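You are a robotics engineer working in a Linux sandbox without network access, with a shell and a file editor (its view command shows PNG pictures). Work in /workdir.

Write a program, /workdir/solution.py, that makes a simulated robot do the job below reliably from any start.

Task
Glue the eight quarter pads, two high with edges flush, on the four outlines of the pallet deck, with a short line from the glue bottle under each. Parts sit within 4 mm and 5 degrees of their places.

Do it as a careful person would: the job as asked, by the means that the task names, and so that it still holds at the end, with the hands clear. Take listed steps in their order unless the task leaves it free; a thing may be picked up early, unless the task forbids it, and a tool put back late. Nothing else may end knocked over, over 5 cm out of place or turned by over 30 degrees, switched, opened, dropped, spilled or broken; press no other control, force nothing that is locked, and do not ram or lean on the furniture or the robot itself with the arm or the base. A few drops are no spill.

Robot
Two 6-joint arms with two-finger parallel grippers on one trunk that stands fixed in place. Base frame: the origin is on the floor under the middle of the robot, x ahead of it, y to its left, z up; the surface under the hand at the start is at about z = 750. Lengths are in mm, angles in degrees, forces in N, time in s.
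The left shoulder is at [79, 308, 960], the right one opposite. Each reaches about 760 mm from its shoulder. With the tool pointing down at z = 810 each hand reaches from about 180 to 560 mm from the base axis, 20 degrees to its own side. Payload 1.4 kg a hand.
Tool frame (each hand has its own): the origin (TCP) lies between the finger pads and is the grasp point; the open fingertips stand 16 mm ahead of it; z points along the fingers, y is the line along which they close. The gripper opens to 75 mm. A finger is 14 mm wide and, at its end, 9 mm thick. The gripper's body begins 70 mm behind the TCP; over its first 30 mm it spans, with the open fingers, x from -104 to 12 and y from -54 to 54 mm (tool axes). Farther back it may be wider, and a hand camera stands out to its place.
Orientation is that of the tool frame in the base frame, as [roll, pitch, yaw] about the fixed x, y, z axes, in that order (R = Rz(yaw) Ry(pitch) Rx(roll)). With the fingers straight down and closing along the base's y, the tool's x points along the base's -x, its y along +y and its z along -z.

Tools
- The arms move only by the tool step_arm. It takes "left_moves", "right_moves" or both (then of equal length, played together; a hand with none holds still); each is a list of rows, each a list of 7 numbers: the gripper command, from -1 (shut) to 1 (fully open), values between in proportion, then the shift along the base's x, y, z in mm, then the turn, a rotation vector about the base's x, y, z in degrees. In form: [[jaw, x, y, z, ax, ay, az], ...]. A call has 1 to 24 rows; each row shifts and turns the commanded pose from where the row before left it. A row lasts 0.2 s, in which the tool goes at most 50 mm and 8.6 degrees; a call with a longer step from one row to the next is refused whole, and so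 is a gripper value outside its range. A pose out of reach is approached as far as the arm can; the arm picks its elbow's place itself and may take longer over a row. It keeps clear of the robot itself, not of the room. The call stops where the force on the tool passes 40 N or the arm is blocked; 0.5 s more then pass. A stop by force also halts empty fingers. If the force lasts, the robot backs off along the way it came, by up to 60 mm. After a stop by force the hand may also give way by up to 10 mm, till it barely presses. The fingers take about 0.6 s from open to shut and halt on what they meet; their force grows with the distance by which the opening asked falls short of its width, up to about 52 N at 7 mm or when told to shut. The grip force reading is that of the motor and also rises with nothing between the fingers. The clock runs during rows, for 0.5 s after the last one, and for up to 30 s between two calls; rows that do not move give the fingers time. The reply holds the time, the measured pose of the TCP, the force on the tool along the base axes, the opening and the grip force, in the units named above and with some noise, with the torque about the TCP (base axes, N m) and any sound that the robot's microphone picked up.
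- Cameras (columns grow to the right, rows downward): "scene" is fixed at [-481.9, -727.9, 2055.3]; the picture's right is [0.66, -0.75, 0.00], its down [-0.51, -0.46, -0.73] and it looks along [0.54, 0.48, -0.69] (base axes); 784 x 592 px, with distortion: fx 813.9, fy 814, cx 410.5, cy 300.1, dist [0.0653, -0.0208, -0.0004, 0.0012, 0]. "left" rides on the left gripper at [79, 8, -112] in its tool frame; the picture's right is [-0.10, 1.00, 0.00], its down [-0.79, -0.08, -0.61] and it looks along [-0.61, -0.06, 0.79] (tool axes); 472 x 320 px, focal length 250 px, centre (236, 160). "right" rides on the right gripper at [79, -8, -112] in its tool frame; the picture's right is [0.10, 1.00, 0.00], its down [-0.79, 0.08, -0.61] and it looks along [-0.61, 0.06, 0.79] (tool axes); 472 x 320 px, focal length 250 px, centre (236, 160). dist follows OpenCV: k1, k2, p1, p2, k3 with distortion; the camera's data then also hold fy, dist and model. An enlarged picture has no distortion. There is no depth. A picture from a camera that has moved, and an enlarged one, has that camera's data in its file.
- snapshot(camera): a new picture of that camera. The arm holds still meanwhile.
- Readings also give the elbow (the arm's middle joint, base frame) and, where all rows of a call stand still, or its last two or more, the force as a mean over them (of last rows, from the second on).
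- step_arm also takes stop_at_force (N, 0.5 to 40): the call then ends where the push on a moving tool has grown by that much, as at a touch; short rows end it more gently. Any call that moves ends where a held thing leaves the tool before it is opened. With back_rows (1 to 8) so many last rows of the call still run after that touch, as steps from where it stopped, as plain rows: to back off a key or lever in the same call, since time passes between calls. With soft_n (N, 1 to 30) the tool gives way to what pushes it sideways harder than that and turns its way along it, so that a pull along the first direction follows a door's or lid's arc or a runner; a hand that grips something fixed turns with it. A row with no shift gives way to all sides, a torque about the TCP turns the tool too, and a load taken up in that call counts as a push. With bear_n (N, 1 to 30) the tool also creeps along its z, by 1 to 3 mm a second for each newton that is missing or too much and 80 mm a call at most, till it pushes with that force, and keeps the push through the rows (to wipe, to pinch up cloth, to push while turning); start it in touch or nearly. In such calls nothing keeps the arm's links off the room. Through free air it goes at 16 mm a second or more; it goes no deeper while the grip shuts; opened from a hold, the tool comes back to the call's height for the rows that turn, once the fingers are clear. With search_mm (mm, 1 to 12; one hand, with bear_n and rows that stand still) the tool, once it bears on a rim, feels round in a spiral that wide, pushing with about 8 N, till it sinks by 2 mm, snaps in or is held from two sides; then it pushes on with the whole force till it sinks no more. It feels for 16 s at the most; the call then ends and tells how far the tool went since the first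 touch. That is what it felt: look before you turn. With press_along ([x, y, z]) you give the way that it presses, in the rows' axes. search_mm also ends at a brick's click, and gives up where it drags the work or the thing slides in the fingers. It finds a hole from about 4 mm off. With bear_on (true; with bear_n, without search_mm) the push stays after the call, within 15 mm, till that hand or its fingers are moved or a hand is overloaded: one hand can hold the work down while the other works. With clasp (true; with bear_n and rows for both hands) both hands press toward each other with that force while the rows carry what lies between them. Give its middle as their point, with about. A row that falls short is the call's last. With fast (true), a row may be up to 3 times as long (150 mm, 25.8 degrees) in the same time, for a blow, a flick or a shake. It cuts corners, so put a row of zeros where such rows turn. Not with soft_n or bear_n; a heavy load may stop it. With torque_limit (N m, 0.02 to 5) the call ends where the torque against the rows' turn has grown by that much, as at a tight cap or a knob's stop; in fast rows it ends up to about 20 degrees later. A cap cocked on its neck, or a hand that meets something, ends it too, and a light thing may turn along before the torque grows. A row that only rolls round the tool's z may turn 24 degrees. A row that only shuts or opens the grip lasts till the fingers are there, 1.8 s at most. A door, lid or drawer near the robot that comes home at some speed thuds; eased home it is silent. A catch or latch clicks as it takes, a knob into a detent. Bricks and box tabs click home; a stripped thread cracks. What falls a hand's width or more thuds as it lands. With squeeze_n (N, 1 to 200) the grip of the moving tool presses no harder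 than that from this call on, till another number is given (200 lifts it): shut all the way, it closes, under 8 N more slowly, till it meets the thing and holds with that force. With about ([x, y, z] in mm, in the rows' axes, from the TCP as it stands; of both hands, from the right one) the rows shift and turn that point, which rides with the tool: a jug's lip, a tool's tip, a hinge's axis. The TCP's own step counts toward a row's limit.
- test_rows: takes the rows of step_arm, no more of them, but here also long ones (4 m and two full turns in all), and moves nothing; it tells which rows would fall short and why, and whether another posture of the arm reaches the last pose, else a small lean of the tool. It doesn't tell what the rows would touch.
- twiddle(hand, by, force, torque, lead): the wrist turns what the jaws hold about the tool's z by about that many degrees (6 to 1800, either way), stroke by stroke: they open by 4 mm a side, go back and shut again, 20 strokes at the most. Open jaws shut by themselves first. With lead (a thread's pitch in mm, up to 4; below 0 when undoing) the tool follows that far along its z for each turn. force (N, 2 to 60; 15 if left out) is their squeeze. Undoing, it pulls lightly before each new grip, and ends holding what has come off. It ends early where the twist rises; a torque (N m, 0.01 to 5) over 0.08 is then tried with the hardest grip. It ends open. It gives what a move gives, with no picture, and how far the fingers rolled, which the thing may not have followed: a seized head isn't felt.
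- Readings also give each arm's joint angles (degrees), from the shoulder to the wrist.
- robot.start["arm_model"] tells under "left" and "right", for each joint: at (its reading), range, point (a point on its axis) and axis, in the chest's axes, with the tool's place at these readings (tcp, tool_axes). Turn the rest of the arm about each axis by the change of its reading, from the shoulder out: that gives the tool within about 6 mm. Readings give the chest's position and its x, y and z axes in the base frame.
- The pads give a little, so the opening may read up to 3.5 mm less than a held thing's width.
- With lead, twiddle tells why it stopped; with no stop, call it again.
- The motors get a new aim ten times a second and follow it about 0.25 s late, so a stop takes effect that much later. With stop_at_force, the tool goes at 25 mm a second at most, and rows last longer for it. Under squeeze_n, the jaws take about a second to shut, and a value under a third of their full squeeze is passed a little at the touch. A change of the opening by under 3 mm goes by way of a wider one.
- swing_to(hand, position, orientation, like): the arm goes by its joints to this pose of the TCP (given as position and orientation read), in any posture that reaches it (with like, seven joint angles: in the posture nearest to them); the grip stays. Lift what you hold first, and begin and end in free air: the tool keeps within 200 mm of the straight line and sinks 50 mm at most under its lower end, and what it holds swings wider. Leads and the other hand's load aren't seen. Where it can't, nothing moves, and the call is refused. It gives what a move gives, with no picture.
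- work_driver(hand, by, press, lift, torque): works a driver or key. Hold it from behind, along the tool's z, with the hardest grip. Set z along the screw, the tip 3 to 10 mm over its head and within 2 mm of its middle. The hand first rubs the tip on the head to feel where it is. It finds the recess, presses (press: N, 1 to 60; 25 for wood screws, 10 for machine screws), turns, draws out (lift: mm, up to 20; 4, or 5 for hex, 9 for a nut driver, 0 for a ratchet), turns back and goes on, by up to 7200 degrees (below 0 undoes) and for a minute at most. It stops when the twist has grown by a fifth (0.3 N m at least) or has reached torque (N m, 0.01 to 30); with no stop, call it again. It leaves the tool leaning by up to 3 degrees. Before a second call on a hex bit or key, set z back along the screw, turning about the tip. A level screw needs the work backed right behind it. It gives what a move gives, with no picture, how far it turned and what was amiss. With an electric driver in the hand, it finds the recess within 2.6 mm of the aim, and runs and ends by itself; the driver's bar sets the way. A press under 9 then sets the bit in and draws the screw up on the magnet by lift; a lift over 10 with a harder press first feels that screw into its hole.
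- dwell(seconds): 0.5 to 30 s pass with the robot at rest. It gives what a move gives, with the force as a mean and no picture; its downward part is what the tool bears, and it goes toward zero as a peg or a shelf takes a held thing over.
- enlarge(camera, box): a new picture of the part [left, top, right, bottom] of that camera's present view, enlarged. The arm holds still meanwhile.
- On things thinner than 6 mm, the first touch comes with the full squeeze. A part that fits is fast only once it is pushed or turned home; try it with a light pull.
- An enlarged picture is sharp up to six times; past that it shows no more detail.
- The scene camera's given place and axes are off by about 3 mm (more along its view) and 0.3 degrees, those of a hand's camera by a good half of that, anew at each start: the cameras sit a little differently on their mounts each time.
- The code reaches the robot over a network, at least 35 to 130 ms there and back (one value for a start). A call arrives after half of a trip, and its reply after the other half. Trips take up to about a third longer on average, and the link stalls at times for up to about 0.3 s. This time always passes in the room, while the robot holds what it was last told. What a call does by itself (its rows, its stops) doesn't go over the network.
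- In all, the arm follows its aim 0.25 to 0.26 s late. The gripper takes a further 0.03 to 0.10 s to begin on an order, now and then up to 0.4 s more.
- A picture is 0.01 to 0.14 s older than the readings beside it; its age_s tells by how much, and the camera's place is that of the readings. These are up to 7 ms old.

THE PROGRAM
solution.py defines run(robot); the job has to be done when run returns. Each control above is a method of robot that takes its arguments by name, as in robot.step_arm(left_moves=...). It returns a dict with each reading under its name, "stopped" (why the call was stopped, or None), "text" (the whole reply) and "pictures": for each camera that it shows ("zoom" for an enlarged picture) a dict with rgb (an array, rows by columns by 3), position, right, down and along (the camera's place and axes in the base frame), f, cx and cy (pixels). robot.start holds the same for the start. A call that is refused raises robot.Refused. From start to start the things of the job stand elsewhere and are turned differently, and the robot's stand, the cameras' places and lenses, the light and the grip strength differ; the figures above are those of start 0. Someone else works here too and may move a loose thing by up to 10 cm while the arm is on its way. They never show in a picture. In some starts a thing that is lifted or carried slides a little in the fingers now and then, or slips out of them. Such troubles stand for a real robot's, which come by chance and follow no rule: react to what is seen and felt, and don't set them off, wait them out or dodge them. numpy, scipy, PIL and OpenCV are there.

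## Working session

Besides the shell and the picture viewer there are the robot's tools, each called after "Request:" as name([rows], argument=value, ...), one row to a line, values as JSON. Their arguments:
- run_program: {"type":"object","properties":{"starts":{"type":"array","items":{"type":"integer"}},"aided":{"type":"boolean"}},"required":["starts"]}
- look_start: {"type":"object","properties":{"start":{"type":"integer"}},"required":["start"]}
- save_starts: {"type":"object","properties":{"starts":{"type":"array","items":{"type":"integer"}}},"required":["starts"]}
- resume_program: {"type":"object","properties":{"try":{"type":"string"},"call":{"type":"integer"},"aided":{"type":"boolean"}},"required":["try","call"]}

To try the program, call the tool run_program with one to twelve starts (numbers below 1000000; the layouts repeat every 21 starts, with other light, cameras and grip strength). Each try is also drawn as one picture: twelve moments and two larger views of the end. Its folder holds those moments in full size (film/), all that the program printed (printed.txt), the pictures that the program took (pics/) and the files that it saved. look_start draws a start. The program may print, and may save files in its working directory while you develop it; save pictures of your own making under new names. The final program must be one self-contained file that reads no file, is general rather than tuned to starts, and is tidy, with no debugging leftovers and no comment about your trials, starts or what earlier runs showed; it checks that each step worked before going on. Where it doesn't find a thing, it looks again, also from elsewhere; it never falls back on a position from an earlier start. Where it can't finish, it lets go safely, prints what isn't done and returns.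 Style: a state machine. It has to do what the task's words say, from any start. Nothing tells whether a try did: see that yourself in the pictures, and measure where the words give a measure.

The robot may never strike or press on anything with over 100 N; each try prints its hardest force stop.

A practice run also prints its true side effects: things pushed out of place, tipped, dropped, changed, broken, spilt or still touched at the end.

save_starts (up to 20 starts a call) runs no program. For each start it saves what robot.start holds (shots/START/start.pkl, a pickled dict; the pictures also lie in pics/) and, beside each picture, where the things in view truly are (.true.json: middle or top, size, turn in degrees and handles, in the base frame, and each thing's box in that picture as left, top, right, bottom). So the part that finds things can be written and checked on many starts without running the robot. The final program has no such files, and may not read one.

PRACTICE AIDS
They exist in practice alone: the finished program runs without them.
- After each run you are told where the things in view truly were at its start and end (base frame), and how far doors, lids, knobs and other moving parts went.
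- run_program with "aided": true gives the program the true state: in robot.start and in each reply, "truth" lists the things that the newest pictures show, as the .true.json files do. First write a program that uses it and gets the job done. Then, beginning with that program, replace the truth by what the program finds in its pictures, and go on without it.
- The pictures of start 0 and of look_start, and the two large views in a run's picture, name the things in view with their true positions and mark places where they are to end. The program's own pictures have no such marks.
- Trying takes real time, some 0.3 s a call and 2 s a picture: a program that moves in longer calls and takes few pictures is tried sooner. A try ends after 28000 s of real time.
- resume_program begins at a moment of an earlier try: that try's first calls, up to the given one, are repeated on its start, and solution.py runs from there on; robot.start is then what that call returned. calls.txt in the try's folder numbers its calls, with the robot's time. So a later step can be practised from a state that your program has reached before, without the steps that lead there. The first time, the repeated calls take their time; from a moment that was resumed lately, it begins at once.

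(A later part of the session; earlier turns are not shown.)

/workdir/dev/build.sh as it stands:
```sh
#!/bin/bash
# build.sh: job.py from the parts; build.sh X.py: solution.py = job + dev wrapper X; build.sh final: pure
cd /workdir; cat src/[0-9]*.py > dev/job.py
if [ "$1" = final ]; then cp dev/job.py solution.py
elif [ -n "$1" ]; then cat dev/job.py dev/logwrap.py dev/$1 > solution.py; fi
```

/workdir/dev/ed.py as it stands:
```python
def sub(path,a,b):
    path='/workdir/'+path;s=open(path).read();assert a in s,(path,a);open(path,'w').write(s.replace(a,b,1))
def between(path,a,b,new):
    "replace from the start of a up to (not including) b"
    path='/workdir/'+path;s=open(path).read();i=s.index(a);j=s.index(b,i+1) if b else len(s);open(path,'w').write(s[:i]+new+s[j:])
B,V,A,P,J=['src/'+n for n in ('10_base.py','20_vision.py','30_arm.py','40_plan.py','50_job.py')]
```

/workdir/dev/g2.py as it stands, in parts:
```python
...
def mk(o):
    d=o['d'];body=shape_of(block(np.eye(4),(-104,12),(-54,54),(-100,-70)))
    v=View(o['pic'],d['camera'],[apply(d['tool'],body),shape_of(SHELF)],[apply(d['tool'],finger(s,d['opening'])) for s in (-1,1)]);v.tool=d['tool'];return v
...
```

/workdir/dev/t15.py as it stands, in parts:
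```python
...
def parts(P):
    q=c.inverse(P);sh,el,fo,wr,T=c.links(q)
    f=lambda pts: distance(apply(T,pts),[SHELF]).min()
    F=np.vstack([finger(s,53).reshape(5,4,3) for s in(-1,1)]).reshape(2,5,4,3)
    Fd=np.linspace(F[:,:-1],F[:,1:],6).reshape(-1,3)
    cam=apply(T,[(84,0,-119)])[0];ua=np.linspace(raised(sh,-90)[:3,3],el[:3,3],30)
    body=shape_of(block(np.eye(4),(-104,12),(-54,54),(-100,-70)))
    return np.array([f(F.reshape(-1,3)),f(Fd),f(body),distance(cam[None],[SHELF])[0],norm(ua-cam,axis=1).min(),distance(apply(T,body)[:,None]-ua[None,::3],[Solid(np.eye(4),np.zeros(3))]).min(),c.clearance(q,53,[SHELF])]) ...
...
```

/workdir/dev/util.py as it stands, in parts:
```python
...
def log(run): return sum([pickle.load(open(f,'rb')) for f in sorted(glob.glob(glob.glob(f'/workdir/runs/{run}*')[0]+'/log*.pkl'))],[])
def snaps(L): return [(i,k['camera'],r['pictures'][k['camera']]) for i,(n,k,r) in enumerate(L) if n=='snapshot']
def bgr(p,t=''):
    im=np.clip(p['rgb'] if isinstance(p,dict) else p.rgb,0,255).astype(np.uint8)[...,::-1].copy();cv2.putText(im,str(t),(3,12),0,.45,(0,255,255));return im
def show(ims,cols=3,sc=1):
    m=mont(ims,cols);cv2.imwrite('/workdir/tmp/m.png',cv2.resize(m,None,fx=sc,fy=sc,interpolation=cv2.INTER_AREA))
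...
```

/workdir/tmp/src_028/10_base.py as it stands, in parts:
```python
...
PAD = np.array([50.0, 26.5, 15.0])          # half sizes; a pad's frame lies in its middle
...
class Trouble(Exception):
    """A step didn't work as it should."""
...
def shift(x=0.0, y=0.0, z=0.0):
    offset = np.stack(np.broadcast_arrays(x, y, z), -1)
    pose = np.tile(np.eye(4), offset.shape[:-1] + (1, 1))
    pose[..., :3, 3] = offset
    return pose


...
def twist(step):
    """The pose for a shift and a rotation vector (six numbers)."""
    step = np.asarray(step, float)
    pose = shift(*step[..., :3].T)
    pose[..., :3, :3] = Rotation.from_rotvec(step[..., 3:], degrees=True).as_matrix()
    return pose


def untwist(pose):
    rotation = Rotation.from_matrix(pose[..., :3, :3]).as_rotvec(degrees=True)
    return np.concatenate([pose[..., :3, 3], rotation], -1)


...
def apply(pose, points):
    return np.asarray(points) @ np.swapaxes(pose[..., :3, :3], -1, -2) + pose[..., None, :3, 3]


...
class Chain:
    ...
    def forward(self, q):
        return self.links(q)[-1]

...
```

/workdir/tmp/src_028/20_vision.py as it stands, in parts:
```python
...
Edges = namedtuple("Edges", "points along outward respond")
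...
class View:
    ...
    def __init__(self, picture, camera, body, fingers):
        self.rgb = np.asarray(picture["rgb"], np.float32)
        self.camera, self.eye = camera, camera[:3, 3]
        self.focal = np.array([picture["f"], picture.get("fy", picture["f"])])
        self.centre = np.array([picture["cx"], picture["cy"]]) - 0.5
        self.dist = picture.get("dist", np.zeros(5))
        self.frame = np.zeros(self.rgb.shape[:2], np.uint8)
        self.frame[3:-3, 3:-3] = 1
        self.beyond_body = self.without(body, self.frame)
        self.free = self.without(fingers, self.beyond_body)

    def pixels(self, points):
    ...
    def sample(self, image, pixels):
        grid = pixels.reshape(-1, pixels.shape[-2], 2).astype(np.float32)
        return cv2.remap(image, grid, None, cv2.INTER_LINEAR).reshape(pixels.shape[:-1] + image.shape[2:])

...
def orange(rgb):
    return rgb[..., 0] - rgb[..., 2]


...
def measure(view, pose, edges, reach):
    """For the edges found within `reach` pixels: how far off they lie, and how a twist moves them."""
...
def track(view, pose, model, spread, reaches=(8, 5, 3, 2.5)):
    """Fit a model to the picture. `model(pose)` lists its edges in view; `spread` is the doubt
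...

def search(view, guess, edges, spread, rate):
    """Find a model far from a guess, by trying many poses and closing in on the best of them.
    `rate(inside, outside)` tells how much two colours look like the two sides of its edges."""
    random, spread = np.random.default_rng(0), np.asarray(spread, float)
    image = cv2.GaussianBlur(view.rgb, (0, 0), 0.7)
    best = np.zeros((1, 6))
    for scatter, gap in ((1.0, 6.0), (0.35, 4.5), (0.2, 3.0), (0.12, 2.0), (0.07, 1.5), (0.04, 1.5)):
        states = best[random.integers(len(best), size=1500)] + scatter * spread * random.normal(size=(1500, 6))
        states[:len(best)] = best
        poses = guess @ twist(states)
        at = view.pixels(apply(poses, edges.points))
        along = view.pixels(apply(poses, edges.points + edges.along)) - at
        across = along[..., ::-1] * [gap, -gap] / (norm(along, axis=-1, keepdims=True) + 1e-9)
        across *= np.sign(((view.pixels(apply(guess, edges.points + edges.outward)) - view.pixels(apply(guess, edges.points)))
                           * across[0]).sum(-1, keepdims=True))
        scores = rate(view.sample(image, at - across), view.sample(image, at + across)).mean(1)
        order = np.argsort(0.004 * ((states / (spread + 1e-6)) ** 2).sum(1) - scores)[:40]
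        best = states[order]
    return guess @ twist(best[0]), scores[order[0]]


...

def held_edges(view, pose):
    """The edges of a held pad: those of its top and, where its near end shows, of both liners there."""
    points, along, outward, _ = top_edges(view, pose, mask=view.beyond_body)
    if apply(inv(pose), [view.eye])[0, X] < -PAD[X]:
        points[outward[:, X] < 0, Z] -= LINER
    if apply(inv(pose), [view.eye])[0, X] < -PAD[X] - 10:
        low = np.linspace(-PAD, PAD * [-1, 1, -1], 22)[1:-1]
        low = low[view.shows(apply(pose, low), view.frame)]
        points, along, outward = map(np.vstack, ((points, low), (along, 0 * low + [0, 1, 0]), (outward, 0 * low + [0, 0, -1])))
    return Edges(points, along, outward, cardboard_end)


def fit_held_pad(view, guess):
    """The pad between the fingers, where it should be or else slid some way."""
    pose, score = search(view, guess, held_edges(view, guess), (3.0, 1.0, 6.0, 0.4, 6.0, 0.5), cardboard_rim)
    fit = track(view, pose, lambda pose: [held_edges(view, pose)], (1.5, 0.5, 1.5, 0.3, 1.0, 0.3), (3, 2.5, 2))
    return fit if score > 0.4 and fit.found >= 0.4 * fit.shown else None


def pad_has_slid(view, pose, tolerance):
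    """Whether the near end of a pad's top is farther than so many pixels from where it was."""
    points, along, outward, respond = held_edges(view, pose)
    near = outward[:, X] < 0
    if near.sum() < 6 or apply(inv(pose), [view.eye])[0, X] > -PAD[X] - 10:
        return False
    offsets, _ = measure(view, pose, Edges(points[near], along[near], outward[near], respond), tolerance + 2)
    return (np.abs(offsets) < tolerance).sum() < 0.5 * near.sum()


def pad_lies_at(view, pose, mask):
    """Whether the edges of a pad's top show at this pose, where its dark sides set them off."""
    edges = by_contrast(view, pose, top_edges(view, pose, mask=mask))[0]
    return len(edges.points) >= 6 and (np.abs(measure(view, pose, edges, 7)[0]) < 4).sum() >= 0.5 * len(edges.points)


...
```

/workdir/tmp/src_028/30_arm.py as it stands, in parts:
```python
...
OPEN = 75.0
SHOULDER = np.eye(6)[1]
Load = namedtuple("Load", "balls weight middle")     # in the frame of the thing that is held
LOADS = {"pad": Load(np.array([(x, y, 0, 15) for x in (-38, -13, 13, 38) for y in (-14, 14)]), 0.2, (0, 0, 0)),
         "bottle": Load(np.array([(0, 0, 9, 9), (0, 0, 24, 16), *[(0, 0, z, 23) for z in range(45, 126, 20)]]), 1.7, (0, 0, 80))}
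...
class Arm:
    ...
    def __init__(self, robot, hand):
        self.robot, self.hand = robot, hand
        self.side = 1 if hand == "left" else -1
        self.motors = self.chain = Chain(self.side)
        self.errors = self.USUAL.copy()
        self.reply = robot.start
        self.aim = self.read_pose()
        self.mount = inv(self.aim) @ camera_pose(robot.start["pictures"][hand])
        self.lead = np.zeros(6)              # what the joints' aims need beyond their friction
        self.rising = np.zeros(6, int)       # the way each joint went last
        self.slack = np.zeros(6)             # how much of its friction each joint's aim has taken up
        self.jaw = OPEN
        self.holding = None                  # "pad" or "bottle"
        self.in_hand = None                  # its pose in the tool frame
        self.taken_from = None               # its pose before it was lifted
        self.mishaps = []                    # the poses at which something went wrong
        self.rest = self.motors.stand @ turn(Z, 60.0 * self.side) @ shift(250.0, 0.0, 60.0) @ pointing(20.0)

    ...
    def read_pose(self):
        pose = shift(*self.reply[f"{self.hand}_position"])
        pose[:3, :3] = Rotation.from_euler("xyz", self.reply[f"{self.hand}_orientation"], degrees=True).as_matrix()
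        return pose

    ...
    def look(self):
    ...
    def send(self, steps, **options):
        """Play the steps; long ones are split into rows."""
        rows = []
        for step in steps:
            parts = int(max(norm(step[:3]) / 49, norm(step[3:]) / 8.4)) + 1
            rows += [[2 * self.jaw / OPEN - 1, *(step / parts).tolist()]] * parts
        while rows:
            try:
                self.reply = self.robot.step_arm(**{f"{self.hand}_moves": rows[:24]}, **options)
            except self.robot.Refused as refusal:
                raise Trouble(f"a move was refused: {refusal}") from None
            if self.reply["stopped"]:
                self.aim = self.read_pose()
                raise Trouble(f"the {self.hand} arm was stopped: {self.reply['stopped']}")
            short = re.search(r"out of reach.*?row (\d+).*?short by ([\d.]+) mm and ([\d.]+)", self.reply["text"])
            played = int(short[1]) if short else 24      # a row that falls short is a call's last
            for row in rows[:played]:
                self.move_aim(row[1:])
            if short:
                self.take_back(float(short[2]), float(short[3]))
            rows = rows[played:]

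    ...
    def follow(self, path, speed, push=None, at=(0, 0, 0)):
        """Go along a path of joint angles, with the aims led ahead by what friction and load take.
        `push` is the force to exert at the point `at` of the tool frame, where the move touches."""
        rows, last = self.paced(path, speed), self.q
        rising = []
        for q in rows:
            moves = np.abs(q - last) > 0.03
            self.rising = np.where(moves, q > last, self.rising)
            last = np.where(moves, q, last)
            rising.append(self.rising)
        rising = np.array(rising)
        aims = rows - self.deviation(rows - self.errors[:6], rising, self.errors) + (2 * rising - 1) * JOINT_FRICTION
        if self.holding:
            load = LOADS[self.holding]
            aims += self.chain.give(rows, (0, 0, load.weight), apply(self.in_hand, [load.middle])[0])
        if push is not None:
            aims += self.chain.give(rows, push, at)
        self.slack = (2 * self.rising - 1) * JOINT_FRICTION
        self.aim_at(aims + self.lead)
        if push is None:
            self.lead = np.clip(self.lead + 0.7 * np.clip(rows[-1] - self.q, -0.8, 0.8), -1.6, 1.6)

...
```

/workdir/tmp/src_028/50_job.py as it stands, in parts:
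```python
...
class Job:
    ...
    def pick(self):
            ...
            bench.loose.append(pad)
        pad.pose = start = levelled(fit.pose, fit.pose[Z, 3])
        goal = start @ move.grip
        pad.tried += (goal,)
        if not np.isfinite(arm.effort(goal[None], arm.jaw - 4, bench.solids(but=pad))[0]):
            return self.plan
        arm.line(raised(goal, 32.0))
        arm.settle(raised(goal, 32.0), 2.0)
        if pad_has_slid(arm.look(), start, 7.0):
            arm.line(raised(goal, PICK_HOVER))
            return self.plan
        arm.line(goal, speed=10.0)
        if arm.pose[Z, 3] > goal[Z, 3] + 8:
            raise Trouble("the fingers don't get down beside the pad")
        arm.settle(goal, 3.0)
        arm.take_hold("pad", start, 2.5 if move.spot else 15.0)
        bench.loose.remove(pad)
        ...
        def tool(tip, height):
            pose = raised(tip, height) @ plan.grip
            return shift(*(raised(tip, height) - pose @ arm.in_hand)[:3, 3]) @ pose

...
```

```bash
cd /workdir/dev; cat util.py; cat t24.py; cat g1.py; ls ../runs | tail -30; nproc; free -g
```

```text
import pickle,time,sys,glob,numpy as np,cv2,layouts
sys.path.insert(0,'/workdir/tmp');from mont import mont
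import job
from job import *
np.set_printoptions(precision=2,suppress=True,linewidth=170)
def log(run): return sum([pickle.load(open(f,'rb')) for f in sorted(glob.glob(glob.glob(f'/workdir/runs/{run}*')[0]+'/log*.pkl'))],[])
def snaps(L): return [(i,k['camera'],r['pictures'][k['camera']]) for i,(n,k,r) in enumerate(L) if n=='snapshot']
def bgr(p,t=''):
    im=np.clip(p['rgb'] if isinstance(p,dict) else p.rgb,0,255).astype(np.uint8)[...,::-1].copy();cv2.putText(im,str(t),(3,12),0,.45,(0,255,255));return im
def show(ims,cols=3,sc=1):
    m=mont(ims,cols);cv2.imwrite('/workdir/tmp/m.png',cv2.resize(m,None,fx=sc,fy=sc,interpolation=cv2.INTER_AREA))
def dots(im,v,P,c=(0,255,0)):
    for u in v.pixels(P).reshape(-1,2): cv2.circle(im,(int(u[0]*16),int(u[1]*16)),8,c,-1,cv2.LINE_8,4)
class Fake:
    def __init__(s,L): s.start=L[0][2];s.L=L
    def snapshot(s,camera): return s.L[s.i][2]
def view_at(arm,L,i):
    arm.robot.i=i;arm.reply=[x[2] for x in L[:i] if 'time_s' in x[2]][-1];return arm.look()
def rpose(r,h):
    p=shift(*r[f'{h}_position']);p[:3,:3]=Rotation.from_euler('xyz',r[f'{h}_orientation'],degrees=True).as_matrix();return p
def joints(L,h):
    "per step_arm call of hand h: index, aims per row (joint), reading after"
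    c=Chain(1 if h=='left' else -1);aim=rpose(L[0][2],h);out=[]
    for i,(n,k,r) in enumerate(L):
        if n=='step_arm' and f'{h}_moves' in k and 'text' in r:
            A=[]
            m=re.search(r'out of reach.*?row (\d+)',r['text'])
            for row in k[f'{h}_moves'][:int(m[1]) if m else 24]:
                t=twist([0,0,0,*row[4:]])@aim;t[:3,3]=aim[:3,3]+row[1:4];aim=t;A.append(aim)
            out.append((i,c.inverse(np.array(A)),c.inverse(rpose(r,h)),r))
            if r['stopped']: aim=rpose(r,h)
    return out
def views(run): return pickle.load(open(glob.glob(f'/workdir/runs/{run}*/views.pkl')[0],'rb'))
def view_of(L,VS,i):
    d=VS[i];body=shape_of(block(np.eye(4),(-104,12),(-54,54),(-100,-70)))
    v=View(L[i][2]['pictures'][d['hand']],d['camera'],[apply(d['tool'],body),shape_of(SHELF)],[apply(d['tool'],finger(s,d['opening'])) for s in (-1,1)]);v.tool=d['tool'];v.d=d;return v
def plot(series,t='',w=600,h=120):
    im=np.full((h,w,3),255,np.uint8);lo=min(np.min(s) for s in series);hi=max(np.max(s) for s in series)+1e-6
    for s,c in zip(series,((200,0,0),(0,0,220),(0,150,0))):
        P=np.c_[np.linspace(4,w-4,len(s)),h-5-(np.array(s)-lo)/(hi-lo)*(h-10)].astype(np.int32);cv2.polylines(im,[P],False,c,1)
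        for p in P: cv2.circle(im,tuple(map(int,p)),1,c,-1)
    cv2.putText(im,f'{t} {lo:.1f}..{hi:.1f}',(w//2-40,12),0,.42,(0,0,0));im[-1]=0;return im
def states(run): return pickle.load(open(glob.glob(f'/workdir/runs/{run}*/states.pkl')[0],'rb'))
def load_state(blob,robot=None):
    import io
    class U(pickle.Unpickler):
        def persistent_load(s,n): return robot if n=='robot' else getattr(job,n)
    return U(io.BytesIO(blob)).load()
def gname(g):
    y,r,t=Rotation.from_matrix((g@inv(pointing(0)))[:3,:3]).as_euler('ZXY',degrees=True);return f'{-t:z.0f}/{-g[0,3]:z.0f}'+(f'r{r:.0f}' if abs(r)>1 else '')+(f'y{y:.0f}' if abs(y)>1 else '')
from util import *
run,a,b=sys.argv[1],int(sys.argv[2]),int(sys.argv[3]);L=log(run)
for i in range(a,b+1):
    n,k,r=L[i]
    if n=='snapshot': print(i,'snap',k['camera']);continue
    h='left' if 'left_moves' in k else 'right' if 'right_moves' in k else None
    rows=np.array(k[h+'_moves']) if h else None
    for h in [h] if h else ['left','right']:
        print(i,n[:5],h[0],r.get('time_s'),len(rows) if rows is not None else '',{x:y for x,y in k.items() if 'moves' not in x},r.get(h+'_position'),r.get(h+'_orientation'),'F',r.get(h+'_force'),'w',r.get(h+'_gripper_width'),r.get(h+'_grip_force'),(r.get('stopped') or '')[:60],[v for x,v in r.items() if 'sound' in x or 'hear' in x] or '')
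    if r.get('stopped') and len(sys.argv)>4: print(r['text']);print(rows.round(1))
from util import *
import os
out=[]
for d in sorted(glob.glob('/workdir/runs/02[78]_start*')):
    run=os.path.basename(d);L=log(run);VS=views(run);S=states(run)
    T=open(d+'/trace.txt').read().split('\n');slid={int(l.split('#')[1].split()[0]) for l in T if 'SLID' in l}
    ks=sorted(S)
    for i,v in VS.items():
        k=max(k for k in ks if k<i)
        if S[k][0]=='lay' and v['holding']=='pad':
            nxt=[j for j in sorted(VS) if j>i and VS[j]['holding']=='pad' and S[max(k for k in ks if k<j)][0]=='lay']
            p=L[i][2]['pictures'][v['hand']]
            out.append(dict(run=run,i=i,lay=k,d=v,pic={a:(np.asarray(b,np.uint8) if a=='rgb' else b) for a,b in p.items()},slid=i in slid,after=VS[nxt[0]]['in_hand'] if i in slid and nxt else None))
pickle.dump(out,open('/workdir/tmp/looks.pkl','wb'));print(len(out))
for o in out:
    if o['slid'] and o['after'] is not None:
        t=o['d']['tool'];print(o['run'],o['i'],gname(inv(o['d']['in_hand'])),'slide in pad frame',untwist(inv(o['d']['in_hand'])@o['after']).round(1))
025_start25
025_start28
025_start38
025_start42
026_start28
027_start22
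027_start23
027_start26
027_start29
027_start32
027_start34
027_start35
027_start36
027_start37
027_start40
027_start41
028_start43
028_start44
028_start45
028_start46
028_start47
028_start48
028_start50
028_start51
028_start52
028_start53
028_start54
028_start55
029_start46
030_start43
2
               total        used        free      shared  buff/cache   available
Mem:               3           0           3           0           0           3
Swap:              0           0           0
```

```bash
cd /workdir/runs; grep -A16 "== lay" 028_start43/trace.txt | head -60; for d in 028_*; do echo $d $(awk '/== lay/{n=0;on=1} /sight/{if(on)n++} /laid/{printf "%d ",n;on=0}' $d/trace.txt); done; cat ../dev/e_bond2.py; grep -h "stopped\|left the\|leaves" 028_*/trace.txt | cut -c1-260
```

```text
 237.1 #111 == lay left
 240.0 #113   sight [-2.3  1.1  0.  -0.  -0.  -0.1] 169 174 err [ 1.81 -2.49 45.87  0.08 -0.28  0.11]
 242.3 #115   sight [-2.4  0.9  0.1 -0.  -0.   0. ] 146 147 err [ 0.06  5.59 11.42  1.12 -0.17  0.04]
 245.5 #119   sight [-2.4  0.6  0.1 -0.  -0.   0. ] 114 114 err [-0.24  1.29  2.84 -0.23 -0.22  0.06]
 248.1 #122   sight [-1.3  0.5 -0.   0.   0.   0. ] 114 114 err [ 0.04  0.41  0.12 -0.45 -0.22 -0.02]
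 261.5 #127 laid 0 [ 0.04  0.41 15.    0.    0.   -0.02]
 261.5 #127 == check_pad left
 261.5 #128   sight [-2.2 -0.1 -0.1 -0.2 -0.1 -0. ] 256 258 err 
 261.5 #128 == pick right [ 524. -133.] t20 b12 r0 y-0 -> 1 18
 281.9 #137 == gauge_pad right
 281.9 #138   hand [ 0.3   1.72 -0.52 -0.28  0.16  0.34] 52.3 (69, 92)
 281.9 #138 == lay right
 284.7 #140   sight [-1.   1.7  0.2 -0.   0.   0.1] 156 158 err [ 1.69  0.04 48.69 -0.53 -0.45  0.01]
 287.0 #142   sight [-1.2  1.   0.2 -0.   0.   0. ] 133 145 err [-0.07 -4.13  9.15 -0.91 -0.66  0.02]
 290.3 #146   sight [-2.4  0.4  0.3 -0.   0.1  0. ] 125 142 err [-0.03 -1.28  3.42 -0.05 -0.66  0.28]
 295.8 #152   sight [-1.5  0.5  0.2  0.   0.1  0. ] 131 136 err [ 2.05 -0.39  0.25  0.46 -1.03  0.34]
 309.5 #157 laid 1 [-2.05  0.39 15.    0.    0.    0.34]
 309.5 #157 == check_pad right
 309.5 #158   sight [-1.8  1.2  0.7  0.2  0.3  0. ] 225 241 err 
 309.5 #158 == pick left [298. 408.] t-0 b-0 r0 y-0 -> 2 10
 326.7 #167 == gauge_pad left
 326.7 #168   hand [-0.5   0.09  1.23  0.1   0.22  0.2 ] 52.1 (70, 92)
 326.7 #168 == lay left
 334.2 #171   sight [-1.7  0.3  0.2  0.  -0.  -0. ] 115 125 err [ 1.98 -0.84 43.96  0.18 -0.27  0.22]
 336.5 #173   sight [-1.9  0.8  0.2  0.  -0.  -0. ] 118 134 err [ 2.05  5.06 10.25  1.51 -0.23  0.07]
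 339.9 #177   sight [-1.8  1.2  0.3  0.  -0.  -0. ] 80 110 err [0.3  2.13 3.21 0.46 0.09 0.04]
 343.4 #181   sight [-1.6  0.8  0.3  0.  -0.  -0.1] 80 92 err [-0.37 -0.32 -1.26 -0.33  0.3  -0.06]
 356.9 #186 laid 2 [-0.37 -0.32 15.    0.    0.   -0.06]
 356.9 #186 == check_pad left
 356.9 #187   sight [-2.9  0.1  0.1  0.  -0.   0.1] 202 230 err 
 356.9 #187 == pick right [ 300. -167.] t-0 b-0 r0 y-0 -> 3 2
 376.1 #196 == gauge_pad right
 376.1 #197   hand [-2.7   1.71 -1.24  0.16  0.51  0.09] 52.3 (60, 92)
 376.1 #197 == lay right
 381.1 #199   sight [ 1.3  0.2  0.2  0.   0.  -0. ] 106 135 err [ 1.07 -1.04 46.12  0.04 -0.2   0.03]
 383.3 #201   sight [0.9 0.9 0.2 0.  0.  0. ] 106 135 err [ 1.24 -0.69  8.16 -0.46 -0.65  0.11]
 387.7 #206   sight [0.8 1.5 0.3 0.  0.  0. ] 107 131 err [ 2.12 -0.83  4.75 -0.42 -0.81  0.1 ]
 391.3 #210   sight [1.7 1.4 0.3 0.  0.  0. ] 80 114 err [ 1.3  -0.35 -0.83 -0.19 -0.33  0.05]
 404.8 #215 laid 3 [-1.3   0.35 15.    0.    0.    0.05]
 404.8 #215 == check_pad right
 404.8 #216   sight [ 2.4  0.6  0.1 -0.   0.  -0.2] 152 211 err 
 404.8 #216 == pick left [613. 264.] t0 b-0 r-15 y0 -> [488. 364.] 44
 426.0 #226 == set_down left
 435.8 #233 == pick right [ 629. -104.] t42 b12 r-15 y-0 -> [ 555. -187.] 79
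 458.4 #245 == set_down right
 468.4 #252 == take_bottle left
 487.2 #260   hand [ 1.58  0.14 -1.25  0.33  1.07 -0.49] 40.7 (38, 38)
 487.2 #260 == draw_lines left
 490.0 #262   hand [ 1.48  0.23 -1.42  0.18  0.25 -0.31] 40.7 (37, 38)
 504.4 #268   hand [ 1.43  0.2  -1.55  0.25  0.06 -0.4 ] 40.7 (37, 38)
--
 586.9 #313 == lay left
 589.9 #315   sight [-1.2  0.2 -0.  -0.  -0.  -0.1] 90 97 err [-0.57 -0.36 49.    0.02  0.24  0.13]
 592.3 #317   sight [-1.3  0.8 -0.  -0.  -0.  -0.1] 77 79 err [-0.1  -3.15  9.06 -1.16  0.17 -0.31]
 601.8 #327   sight [-2.5  1.4 -0.  -0.  -0.  -0. ] 81 85 err [-1.28 -1.14  2.35 -0.47  0.61 -0.11]
 609.9 #335   sight [-1.6  0.9 -0.  -0.   0.   0. ] 79 81 err [-0.3  -1.12  1.27 -0.47  0.26 -0.23]
 623.8 #340 laid 0 [ 0.3   1.12 45.    0.    0.   -0.23]
 623.8 #340 == check_pad left
 623.8 #341   sight [-2.2  0.7 -0.4 -0.  -0.1  0. ] 81 86 err 
 623.8 #341 == pick right [ 557. -183.] t28 b-0 r0 y-0 -> 1 22
028_start43 4 4 4 4 4 4 4 4
028_start44 4 5 4 4 4 4 4 4
028_start45 4 4 4 4
028_start46 4 4 4 4 4 4
028_start47 4 4 4 4 4 4 4 4
028_start48 4 4 4 4 4 4 4 4 4
028_start50 6 4 4 4 6 4
028_start51 4 4 4 4 4 4
028_start52 4 4 4 6 4 4 4 4
028_start53 4 4 4 4 4 4 4 4
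028_start54 4 4
028_start55 4 4 4 4 4 4 4 4

def _truth(job,t):
    v=job.arm.robot.snapshot(camera=job.arm.hand);T=v['truth'];p=job.arm.pose[:3,3]
    print(t,round(job.now,1),[(x['name'][:11],x['centre'],x['tilt']) for x in T if 'deck' in x['name'] or ('quarter' in x['name'] and norm(x['centre']-p)<40)],job.arm.reply[job.arm.hand+'_force'])
    return [x['centre'][2] for x in T if 'deck' in x['name']][0]
def main(job):
    arm=job.arm;b=job.bench;goal=arm.tool_for(b.deck@job.task.goal)
    arm.travel(raised(goal,45),b.airways());arm.line(arm.above(goal,9),speed=12);arm.line_up(goal,9,1.2);_truth(job,'hover')
    for T in (0,1,2,3,4,5,6,8,10):
        arm.nudge(arm.dip(12)*SHOULDER,1.0,2);_truth(job,'down')
        if T: arm.wait(T)
        t=job.now;arm.nudge(-arm.dip(12)*SHOULDER,1.0,2)
        if _truth(job,f'up after {T} (from {t})')>766: break
 703.9 #344 !! trouble the right arm was stopped: stopped in row 24 (right hand): the held thing left the tool; the commanded pose is now the measured one
 306.2 #157 !! trouble the left arm was stopped: stopped in row 8 (left hand): the held thing left the tool; the commanded pose is now the measured one
1143.6 #696 !! trouble the right arm was stopped: stopped in row 4 (right hand): the force on the tool passed its limit at 45 N (the readings are from after the stop); the commanded pose is now the measured one
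1150.3 #699 !! trouble the right arm was stopped: stopped in row 11 (right hand): the arm was blocked; the commanded pose is now the measured one
1160.9 #705 !! trouble the right arm was stopped: stopped in row 7 (right hand): the force on the tool passed its limit at 44 N (the readings are from after the stop); the commanded pose is now the measured one
 338.0 #201 !! trouble the left arm was stopped: stopped in row 1 (left hand): the force on the tool passed its limit at 40 N (the readings are from after the stop); the commanded pose is now the measured one
1170.8 #655 !! trouble the right arm was stopped: stopped in row 6 (right hand): the force on the tool passed its limit at 40 N (the readings are from after the stop); the commanded pose is now the measured one
1190.7 #667 !! trouble the right arm was stopped: stopped in row 7 (right hand): the force on the tool passed its limit at 40 N (the readings are from after the stop); the commanded pose is now the measured one
1194.7 #670 !! trouble the right arm was stopped: stopped in row 4 (right hand): the force on the tool passed its limit at 40 N (the readings are from after the stop); the commanded pose is now the measured one
1213.4 #682 !! trouble the right arm was stopped: stopped in row 9 (right hand): the force on the tool passed its limit at 48 N (the readings are from after the stop); the commanded pose is now the measured one
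1236.5 #697 !! trouble the right arm was stopped: stopped in row 9 (right hand): the force on the tool passed its limit at 42 N (the readings are from after the stop); the commanded pose is now the measured one
1260.5 #712 !! trouble the right arm was stopped: stopped in row 7 (right hand): the force on the tool passed its limit at 40 N (the readings are from after the stop); the commanded pose is now the measured one
1281.0 #724 !! trouble the right arm was stopped: stopped in row 7 (right hand): the force on the tool passed its limit at 48 N (the readings are from after the stop); the commanded pose is now the measured one
1301.3 #737 !! trouble the right arm was stopped: stopped in row 9 (right hand): the force on the tool passed its limit at 41 N (the readings are from after the stop); the commanded pose is now the measured one
1327.8 #755 !! trouble the right arm was stopped: stopped in row 3 (right hand): the force on the tool passed its limit at 43 N (the readings are from after the stop); the commanded pose is now the measured one
1346.0 #768 !! trouble the right arm was stopped: stopped in row 8 (right hand): the force on the tool passed its limit at 41 N (the readings are from after the stop); the commanded pose is now the measured one
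1366.8 #782 !! trouble the right arm was stopped: stopped in row 4 (right hand): the force on the tool passed its limit at 40 N (the readings are from after the stop); the commanded pose is now the measured one
1395.4 #798 !! trouble the right arm was stopped: stopped in row 7 (right hand): the force on the tool passed its limit at 40 N (the readings are from after the stop); the commanded pose is now the measured one
```

```bash
cd /workdir/dev; cat > /tmp/e1.py <<'EOF'
from ed import *
sub(A,'''SHOULDER = np.eye(6)[1]
''','''SHOULDER = np.eye(6)[1]
ROW_GRAIN = np.repeat([0.1, 0.01], 3)      # the robot rounds the numbers of a row to these
''')
sub(A,'''        self.lead = np.zeros(6)  ''','''        self.adrift = False                  # whether the robot has changed that aim by itself
        self.lead = np.zeros(6)  ''')
between(A,'''        rows = []
        for step in steps:''','''        while rows:''','''        parts = np.maximum(norm(steps[:, :3], axis=1) / 49, norm(steps[:, 3:], axis=1) / 8.4).astype(int) + 1
        gone = np.round(np.cumsum(np.repeat(steps / parts[:, None], parts, 0), 0) / ROW_GRAIN)
        rows = [[2 * self.jaw / OPEN - 1, *row] for row in (np.diff(gone, axis=0, prepend=0) * ROW_GRAIN).tolist()]
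''')
sub(A,'''                self.aim = self.read_pose()
                raise Trouble(f"the {self.hand} arm was stopped''','''                self.aim, self.adrift = self.read_pose(), True
                raise Trouble(f"the {self.hand} arm was stopped''')
sub(A,'''        if push is None:
            self.lead = np.clip(''','''        if push is None and self.adrift:
            self.aim, self.adrift = self.motors.forward(aims[-1] + self.lead + self.q - rows[-1]), False
        elif push is None:
            self.lead = np.clip(''')
between(V,'def search(view','def held_edges','''def agreement(view, poses, edges, gap):
    """For each pose, how well the picture shows cardboard that ends at these edges (0 to 1),
    going by the colours `gap` pixels to either side."""
    at = view.pixels(apply(poses, edges.points))
    along = view.pixels(apply(poses, edges.points + edges.along)) - at
    across = along[..., ::-1] * [gap, -gap] / (norm(along, axis=-1, keepdims=True) + 1e-9)
    out = view.pixels(apply(poses[0], edges.points + edges.outward)) - at[0]
    across *= np.sign((out * across[0]).sum(-1, keepdims=True))
    inside, outside = view.sample(view.smooth, at - across), view.sample(view.smooth, at + across)
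    tinted = np.clip((orange(inside) / (inside[..., 0] + 8) - 0.25) / 0.15, 0, 1)
    return (tinted * np.tanh(norm(np.log((outside + 8) / (inside + 8)), axis=-1) / 0.5)).mean(1)


def search(view, guess, edges, spread):
    """Find cardboard far from a guess, by trying many poses and closing in on the best of them."""
    random, spread = np.random.default_rng(0), np.asarray(spread, float)
    best = np.zeros((1, 6))
    for scatter, gap in ((1.0, 6.0), (0.35, 4.5), (0.2, 3.0), (0.12, 2.0), (0.07, 1.5), (0.04, 1.5)):
        states = best[random.integers(len(best), size=1500)] + scatter * spread * random.normal(size=(1500, 6))
        states[:len(best)] = best
        scores = agreement(view, guess @ twist(states), edges, gap)
        order = np.argsort(0.004 * ((states / (spread + 1e-6)) ** 2).sum(1) - scores)[:40]
        best = states[order]
    return guess @ twist(best[0]), scores[order[0]]


''')
sub(V,'''(3.0, 1.0, 6.0, 0.4, 6.0, 0.5), cardboard_rim)''','''(3.0, 1.0, 6.0, 0.4, 6.0, 0.5))''')
sub(V,'''        self.camera, self.eye =''','''        self.smooth = cv2.GaussianBlur(self.rgb, (0, 0), 0.7)
        self.camera, self.eye =''')
between(V,'def pad_has_slid','def pad_lies_at','''def follow_slide(view, pose):
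    """The pose of a held pad: the given one, unless the picture shows that it has slid down."""
    slides = np.r_[0, -3:20:0.5]
    scores = agreement(view, pose @ shift(z=-slides), held_edges(view, pose), 1.0)
    slide = slides[scores.argmax()]
    if slide <= 1.5 or scores.max() < scores[np.abs(slides) <= 1].max() + 0.05:
        return pose
    return track(view, pose @ shift(z=-slide), lambda pose: [held_edges(view, pose)],
                 (1.0, 0.3, 1.0, 0.1, 0.6, 0.2), (3, 2.5, 2)).pose


def pad_has_gone(view, pose):
    """Whether the near end of a pad's top, right under the hand, is no longer where it was."""
    points, along, outward, respond = held_edges(view, pose)
    near = outward[:, X] < 0
    if near.sum() < 6 or apply(inv(pose), [view.eye])[0, X] > -PAD[X] - 10:
        return False
    offsets, _ = measure(view, pose, Edges(points[near], along[near], outward[near], respond), 9)
    return (np.abs(offsets) < 7).sum() < 0.5 * near.sum()


''')
sub(J,'pad_has_slid(arm.look(), start, 7.0)','pad_has_gone(arm.look(), start)')
EOF
PYTHONPATH=. python /tmp/e1.py; ./build.sh; cat > g4.py <<'EOF'
from g2 import *
t0=time.time()
for o in O:
    v=mk(o);pose=v.tool@o['d']['in_hand'];p=follow_slide(v,pose)
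    if p is not pose or o['slid']: print(o['run'][-2:],o['i'],o['slid'],untwist(inv(pose)@p).round(1),o['after'] is not None and untwist(inv(o['d']['in_hand'])@o['after']).round(1))
print((time.time()-t0)/len(O))
EOF
python g4.py; python t24.py 028_start46 340 346;python t24.py 028_start45 153 158
```

```text
46 102 True [-0.1 -0.  -4.9 -0.   0.1  0. ] [ 0.  -0.1 -4.7 -0.1  0.3 -0.2]
46 172 True [-0.1 -0.1 -2.1  0.  -0.   0. ] [ 0.   0.  -6.4 -0.   0.6 -0. ]
46 362 True [-0.1  0.1 -5.7 -0.  -0.1  0.1] [-0.   0.  -5.7 -0.1 -0.1  0.1]
47 495 True [-0.  0.  0. -0.  0. -0.] [ 1.   0.2  0.9  0.1 -2.4 -0.1]
48 155 True [ 0.4 -0.  -3.2 -0.   0.4 -0. ] [-0.1  0.  -3.1  0.   0.8  0.1]
48 404 True [ 0.3  0.1 -3.8 -0.   0.3  0.1] [-0.2 -0.  -3.4  0.1  0.6  0.1]
48 409 True [ 0.3  0.  -6.8  0.  -0.5  0.1] [ 0.2 -0.1 -9.4 -0.1 -0.6  0. ]
50 119 True [ -0.   -0.1 -11.   -0.   -0.3   0.1] [  2.7   0.  -11.3   0.1   0.7   0.4]
50 137 True [ 0.1 -0.2 -6.7 -0.   0.1  0. ] [-0.2 -0.1 -6.6  0.2  0.1  0.1]
50 616 False [-0.1 -0.  -2.4  0.   0.2 -0.1] False
50 618 False [-0.1  0.  -2.1  0.   0.  -0. ] False
50 625 False [-0.   0.  -2.   0.  -0.2 -0. ] False
50 634 False [-0.1  0.  -2.2  0.  -0.  -0. ] False
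50 640 False [-0.1  0.  -2.3  0.  -0.  -0. ] False
50 646 False [-0.2  0.  -2.2  0.  -0.  -0. ] False
50 655 False [-0.2 -0.  -2.1  0.  -0.1 -0. ] False
50 666 False [-0.4 -0.  -2.1  0.  -0.1 -0. ] False
54 116 False [-0.3 -0.1 -5.8 -0.   0.3 -0. ] False
54 118 False [-0.5 -0.1 -5.9 -0.   0.8 -0. ] False
54 129 False [-0.3 -0.1 -6.2 -0.   0.5  0. ] False
54 142 False [-0.1 -0.1 -6.  -0.  -0.4  0. ] False
54 147 False [-0.1 -0.1 -5.9 -0.  -0.4  0. ] False
54 158 False [-0.4 -0.  -5.3 -0.  -0.1  0. ] False
54 167 False [-0.4 -0.1 -5.2 -0.  -0.1 -0. ] False
54 177 False [-0.4 -0.1 -5.2 -0.  -0.   0. ] False
54 186 False [-0.  -0.1 -5.5 -0.  -0.2  0.1] False
54 197 False [-0.2 -0.1 -5.4 -0.   0.5  0.1] False
55 181 True [-0.2  0.1 -4.3  0.   0.1  0. ] [ 0.   0.  -4.7 -0.1 -0.1 -0.1]
55 190 True [-0.  0. -5.  0.  0. -0.] [ 0.1 -0.  -5.3 -0.   0.  -0. ]
55 358 True [ 0.1  0.1 -5.4 -0.   0.2  0.1] [ 0.1 -0.1 -6.  -0.   0.4 -0. ]
55 394 True [ 0.3 -0.  -7.2  0.   0.4 -0.1] [-0.1 -0.1 -7.   0.   1.  -0.2]
55 461 True [ 0.1 -0.  -6.2  0.  -0.3  0. ] [ 0.3  0.  -8.6 -0.  -0.7  0. ]
55 466 True [-0.6  0.2 -8.7 -0.  -0.1 -0. ] [ 0.4 -0.1 -9.1 -0.1 -1.6 -0.1]
0.014282913070518724
340 snap left
341 dwell l 682.6  {'seconds': 0.5} [290.3, 519.5, 870.2] [-180.0, 1.3, -49.6] F [3.0, 2.1, -0.1] w 52.0 28.5  
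341 dwell r 682.6  {'seconds': 0.5} [184.1, -515.7, 1021.4] [-179.8, 20.8, 120.0] F [0.0, -0.3, -1.1] w 75.2 0.2  
342 snap left
343 dwell l 684.0  {'seconds': 0.5} [290.2, 519.5, 870.2] [-180.0, 1.3, -49.6] F [2.4, 1.7, 0.5] w 52.0 27.7  
343 dwell r 684.0  {'seconds': 0.5} [184.1, -515.7, 1021.4] [-179.8, 20.8, 120.0] F [0.0, -0.3, -0.4] w 75.2 0.0  
344 dwell l 685.2  {'seconds': 0.5} [290.2, 519.5, 870.2] [-180.0, 1.3, -49.6] F [1.3, 2.2, -0.1] w 52.0 27.6  
344 dwell r 685.2  {'seconds': 0.5} [184.1, -515.7, 1021.4] [-179.8, 20.8, 120.0] F [0.2, 0.5, -0.2] w 75.2 0.1  
345 step_ l 687.2 7 {} [292.2, 518.3, 902.6] [-180.0, 1.3, -49.7] F [0.4, 0.5, -2.1] w 52.0 27.7  
346 step_ l 691.4 17 {} [185.6, 612.2, 830.3] [178.4, -0.4, -139.5] F [-2.9, -3.9, 0.8] w 52.0 28.0  
153 step_ r 323.9 3 {} [541.9, -132.7, 830.0] [-177.3, 37.2, -87.8] F [1.3, 0.1, 1.0] w 68.2 0.1  
154 snap right
155 step_ r 325.9 5 {} [541.4, -136.7, 805.7] [-177.4, 37.6, -88.6] F [1.0, -0.5, 2.0] w 68.2 0.0  
156 step_ r 327.2 3 {} [539.9, -133.6, 806.3] [-177.9, 37.5, -88.8] F [-5.7, -1.2, 0.9] w 68.2 0.0  
157 snap right
158 step_ r 329.4 7 {} [542.3, -132.2, 772.9] [-176.8, 37.5, -87.5] F [1.7, 0.1, 1.6] w 68.2 0.1  
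```

```bash
cd /workdir/dev; python t24.py 028_start46 152 160; python t24.py 028_start45 338 346; python - <<'EOF'
from util import *
for run,i in (('028_start46',157),('028_start45',345)):
    L=log(run)
    for j in (i,i+1):
        if L[j][2].get('stopped'): print(L[j][2]['text'][:900]);print(np.array([v for k,v in L[j][1].items() if 'moves' in k][0]).round(1)[:, :4])
EOF
```

```text
152 step_ l 293.7 7 {} [76.0, 516.2, 776.8] [179.0, -9.1, -93.7] F [-0.2, -0.1, 1.3] w 68.0 0.0  
153 step_ l 295.5 2 {'squeeze_n': 30.0} [76.7, 515.6, 775.8] [179.3, -9.1, -93.9] F [1.5, -1.3, 2.2] w 52.2 27.0  
154 step_ l 297.4 6 {} [80.5, 515.5, 833.1] [179.5, -9.0, -94.2] F [-0.6, -0.6, -1.5] w 52.2 27.9  
155 snap left
156 step_ l 303.5 24 {} [223.3, 427.4, 1015.1] [179.1, -9.2, 138.9] F [3.1, 1.0, 2.3] w 52.2 26.7  
157 step_ l 306.2 8 {} [224.2, 421.0, 840.0] [-178.7, -10.8, 130.5] F [-0.9, 0.2, -0.8] w 17.8 0.1 stopped in row 8 (left hand): the held thing left the tool;  
158 dwell l 307.4  {'seconds': 0.5} [224.5, 421.1, 840.0] [-178.7, -10.7, 130.5] F [-1.0, 0.1, 0.1] w 0.0 2.1  
158 dwell r 307.4  {'seconds': 0.5} [184.1, -515.8, 1021.4] [-179.8, 20.8, 120.0] F [0.3, 0.2, 0.2] w 75.2 0.0  
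159 step_ l 308.8 2 {'squeeze_n': 25.0} [224.6, 421.1, 840.0] [-178.7, -10.7, 130.5] F [-0.9, 0.6, 0.6] w 67.7 0.1  
160 step_ l 311.4 10 {} [226.7, 420.5, 903.2] [-179.0, -10.7, 130.7] F [-0.6, 0.3, -1.0] w 67.7 0.0  
338 step_ l 687.6 6 {} [409.7, 405.5, 796.2] [162.7, 1.1, 134.1] F [-1.6, -1.3, 10.5] w 52.0 30.3  
339 step_ l 689.6 7 {} [411.4, 407.0, 792.2] [162.0, 0.7, 134.4] F [-3.5, -2.7, 15.8] w 51.7 30.1  
340 step_ l 690.9 2 {'squeeze_n': 25.0} [410.3, 406.1, 778.7] [162.4, 1.2, 134.2] F [-1.5, -1.0, 9.3] w 74.6 0.1  
341 step_ l 692.7 6 {} [408.2, 406.1, 825.6] [163.2, 0.5, 134.4] F [-0.1, -0.2, -2.5] w 75.0 0.0  
342 snap left
343 step_ l 698.1 18 {} [191.9, 526.3, 1021.9] [-179.5, 21.8, -120.7] F [0.7, 2.0, 1.9] w 75.0 0.1  
344 step_ r 703.9 24 {} [648.0, 32.7, 975.8] [175.6, 66.4, -153.0] F [-0.3, 0.2, 0.9] w 0.1 39.8 stopped in row 24 (right hand): the held thing left the tool ['thud']
345 dwell l 705.0  {'seconds': 0.5} [192.1, 526.3, 1021.6] [-179.6, 21.8, -120.7] F [-0.6, -0.3, 0.3] w 75.0 0.1  
345 dwell r 705.0  {'seconds': 0.5} [648.0, 32.7, 975.8] [175.6, 66.4, -153.0] F [0.0, -1.2, 0.6] w 0.1 39.9  
346 step_ r 706.4 2 {'squeeze_n': 25.0} [648.0, 32.9, 975.8] [175.6, 66.4, -153.0] F [0.3, 0.3, -0.3] w 68.0 0.0  
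time_s: 306.2
left_position: [224.2, 421.0, 840.0]
left_orientation: [-178.7, -10.8, 130.5]
left_force: [-0.9, 0.2, -0.8]
left_moment: [-0.01, -0.03, -0.07]
left_gripper_width: 17.8
left_grip_force: 0.1
left_joint angles: [-17.3, 3.0, 0.0, 138.7, 43.8, 99.3, -66.2]
left_elbow: [92.9, 309.8, 1225.0]
right_position: [184.1, -515.8, 1021.4]
right_orientation: [-179.8, 20.8, 120.0]
right_force: [0.6, 0.1, -0.1]
right_moment: [0.02, -0.01, -0.02]
right_gripper_width: 75.2
right_grip_force: 0.0
right_joint angles: [-60.0, -13.9, 0.0, 107.3, 65.8, 90.2, 0.0]
right_elbow: [38.7, -265.6, 1213.9]
left joints allow a turn about the tool's z of: [50.0, -200.0]
chest position: [0.0, 0.1, 960.0]
chest axes: [[1.0, 0.0, 0.0], [0.0, 1.0, 0.0], [0.0, 0.0, 1.0]]
stopped in row 8 (left hand): the held thing left the tool; the commanded pose is now the measured one
[[ -1.    1.2  -6.2 -28.1]
 [ -1.    3.5  -3.4 -35. ]
 [ -1.   -2.    2.2 -30.2]
 [ -1.   -0.4   0.1 -29. ]
 [ -1.   -0.3   0.1 -27.8]
 [ -1.   -0.3   0.1 -19.1]
 [ -1.   -0.3  -0.   -9.4]
 [ -1.    0.    0.    0. ]]
```

```bash
cd /workdir/dev; python - <<'EOF'
from util import *
L=log('028_start46');S=snaps(L)
ims=[bgr(p,i) for i,c,p in S if 155<i<200][:6]
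L=log('028_start43');S=snaps(L)
ims+=[bgr(p,i) for i,c,p in S if i in (341,128,216)]
show(ims,3)
EOF
```

```text
(no output)
```

View /workdir/tmp/m.png

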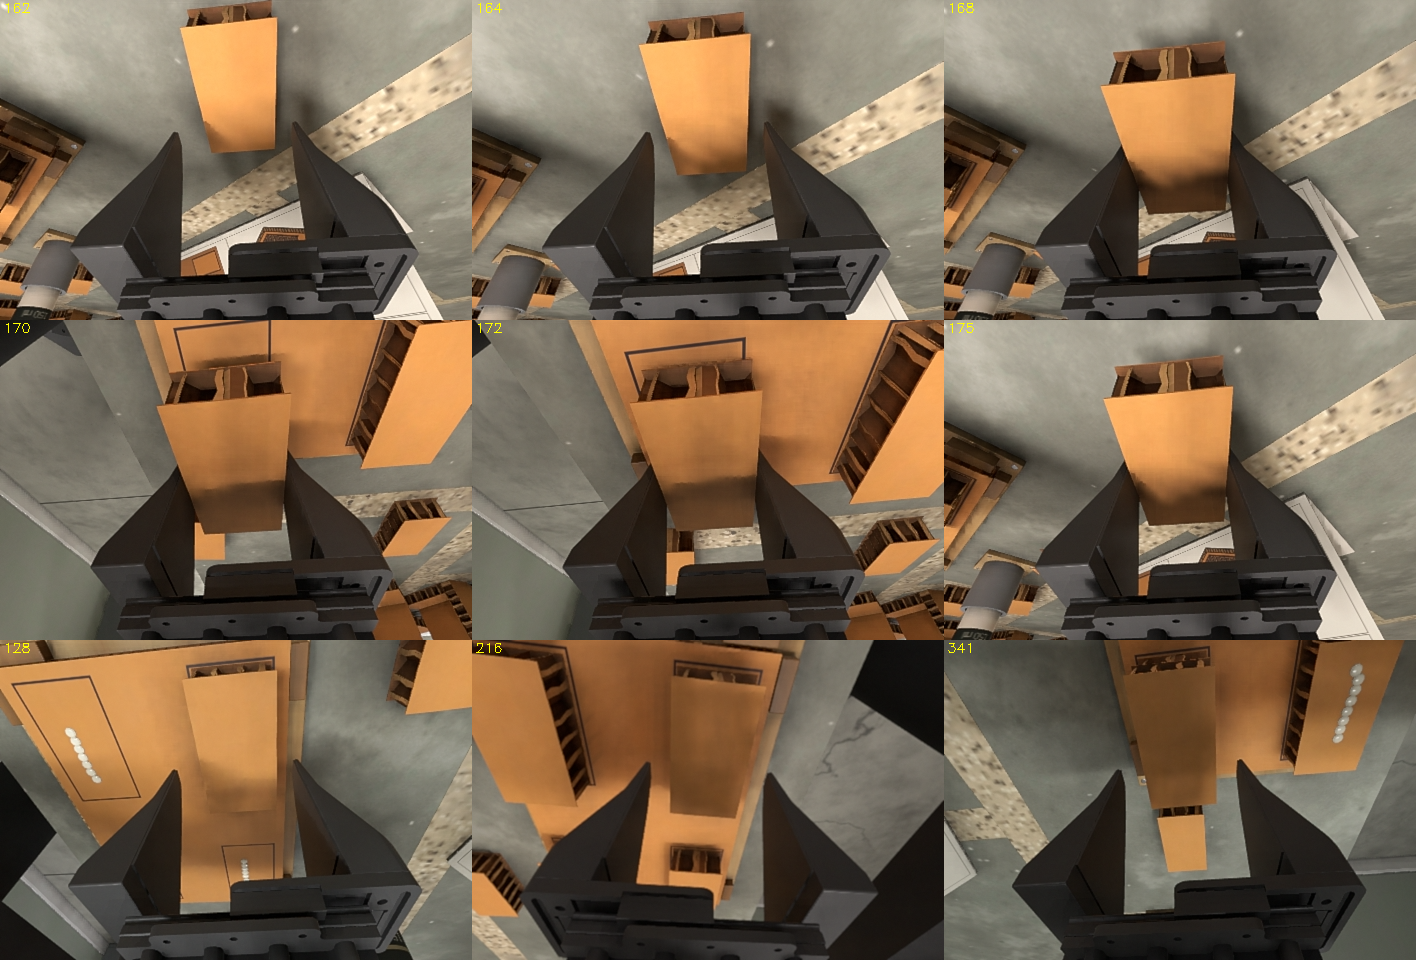

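```bash
cd /workdir/dev; python - <<'EOF'
from util import *
L=log('030_start43')
for n,k,r in L[::-1]:
    if 'truth' in r:
        for t in r['truth'][:30]: print(t)
        break
EOF
cat logwrap.py; ls ../runs/028_start45; cat ../runs/028_start45/printed.txt | head -20
```

```text
{'name': 'quarter pad', 'centre': [310.0, -164.0, 765.0], 'size': [100.0, 53.0, 30.0], 'yaw': -19.0, 'tilt': 0, 'foot_top_z': [750.0, 780.0]}
{'name': 'quarter pad', 'centre': [299.0, 409.0, 765.0], 'size': [100.0, 53.0, 30.0], 'yaw': -85.0, 'tilt': 0, 'foot_top_z': [750.0, 780.0]}
{'name': 'quarter pad', 'centre': [423.0, -177.0, 765.0], 'size': [100.0, 53.0, 30.0], 'yaw': -88.0, 'tilt': 0, 'foot_top_z': [750.0, 780.0]}
{'name': 'quarter pad', 'centre': [377.0, 374.0, 765.0], 'size': [100.0, 53.0, 30.0], 'yaw': -86.0, 'tilt': 0, 'foot_top_z': [750.0, 780.0]}
{'name': 'quarter pad', 'centre': [534.0, -126.0, 765.0], 'size': [100.0, 53.0, 30.0], 'yaw': -118.0, 'tilt': 0, 'foot_top_z': [750.0, 780.0]}
{'name': 'quarter pad', 'centre': [619.0, 269.0, 765.0], 'size': [100.0, 53.0, 30.0], 'yaw': -87.0, 'tilt': 0, 'foot_top_z': [750.0, 780.0]}
{'name': 'quarter pad', 'centre': [637.0, -94.0, 765.0], 'size': [100.0, 53.0, 30.0], 'yaw': 86.0, 'tilt': 0, 'foot_top_z': [750.0, 780.0]}
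{'name': 'quarter pad', 'centre': [476.0, 206.0, 789.0], 'size': [100.0, 53.0, 30.0], 'yaw': 90.0, 'tilt': 0, 'foot_top_z': [774.0, 804.0]}
{'name': 'pallet deck', 'centre': [416.0, 120.0, 767.0], 'size': [300.0, 200.0, 15.0], 'yaw': -90.0, 'tilt': 0, 'foot_top_z': [759.0, 774.0]}
{'name': 'foam-tipped glue bottle', 'centre': [594.0, 30.0, 839.0], 'size': [42.0, 42.0, 142.0], 'yaw': -90.0, 'tilt': 0, 'foot_top_z': [768.0, 910.0]}
{'name': 'corner protector', 'centre': [445.0, -452.0, 830.0], 'size': [135.0, 135.0, 160.0], 'yaw': 10.0, 'tilt': 0, 'foot_top_z': [750.0, 910.0]}
{'name': 'leaflet', 'centre': [860.0, 198.0, 883.0], 'size': [420.0, 193.0, 265.0], 'yaw': -103.0, 'tilt': 0, 'foot_top_z': [750.0, 1015.0]}
{'name': 'skew-cut single-ply offcut', 'centre': [572.0, -642.0, 925.0], 'size': [137.0, 205.0, 30.0], 'yaw': 51.0, 'tilt': 0, 'foot_top_z': [910.0, 940.0]}
{'name': 'long wall', 'centre': [446.0, 655.0, 808.0], 'size': [189.0, 10.0, 100.0], 'yaw': -90.0, 'tilt': 0, 'foot_top_z': [758.0, 857.0]}


import pickle as _pickle
np.set_printoptions(precision=2, suppress=True, linewidth=170)
class Logged:
    def __init__(s, robot):
        s.rb = robot; s.start = robot.start; s.Refused = robot.Refused; s.log = [('start', {}, robot.start)]
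    def __getattr__(s, name):
        def call(**k):
            try: r = getattr(s.rb, name)(**k)
            except s.rb.Refused as e:
                s.log.append((name, k, {'refused': str(e)})); raise
            s.log.append((name, k, r)); return r
        return call
    def save(s):
        for k in range(0,len(s.log),200): _pickle.dump(s.log[k:k+200], open('log.pkl' if not k else f'log{k:04d}.pkl', 'wb'))
calls.txt
film
film.png
log.pkl
log0200.pkl
pics
printed.txt
solution.py
states.pkl
trace.txt
views.pkl
pick: the fingers don't get down beside the pad
return_bottle: the right arm was stopped: stopped in row 24 (right hand): the held thing left the tool; the commanded pose is now the measured one
take_bottle: the bottle isn't where it was
Not done: 4 of the eight pads aren't glued on.
cpu 110 time 824
```

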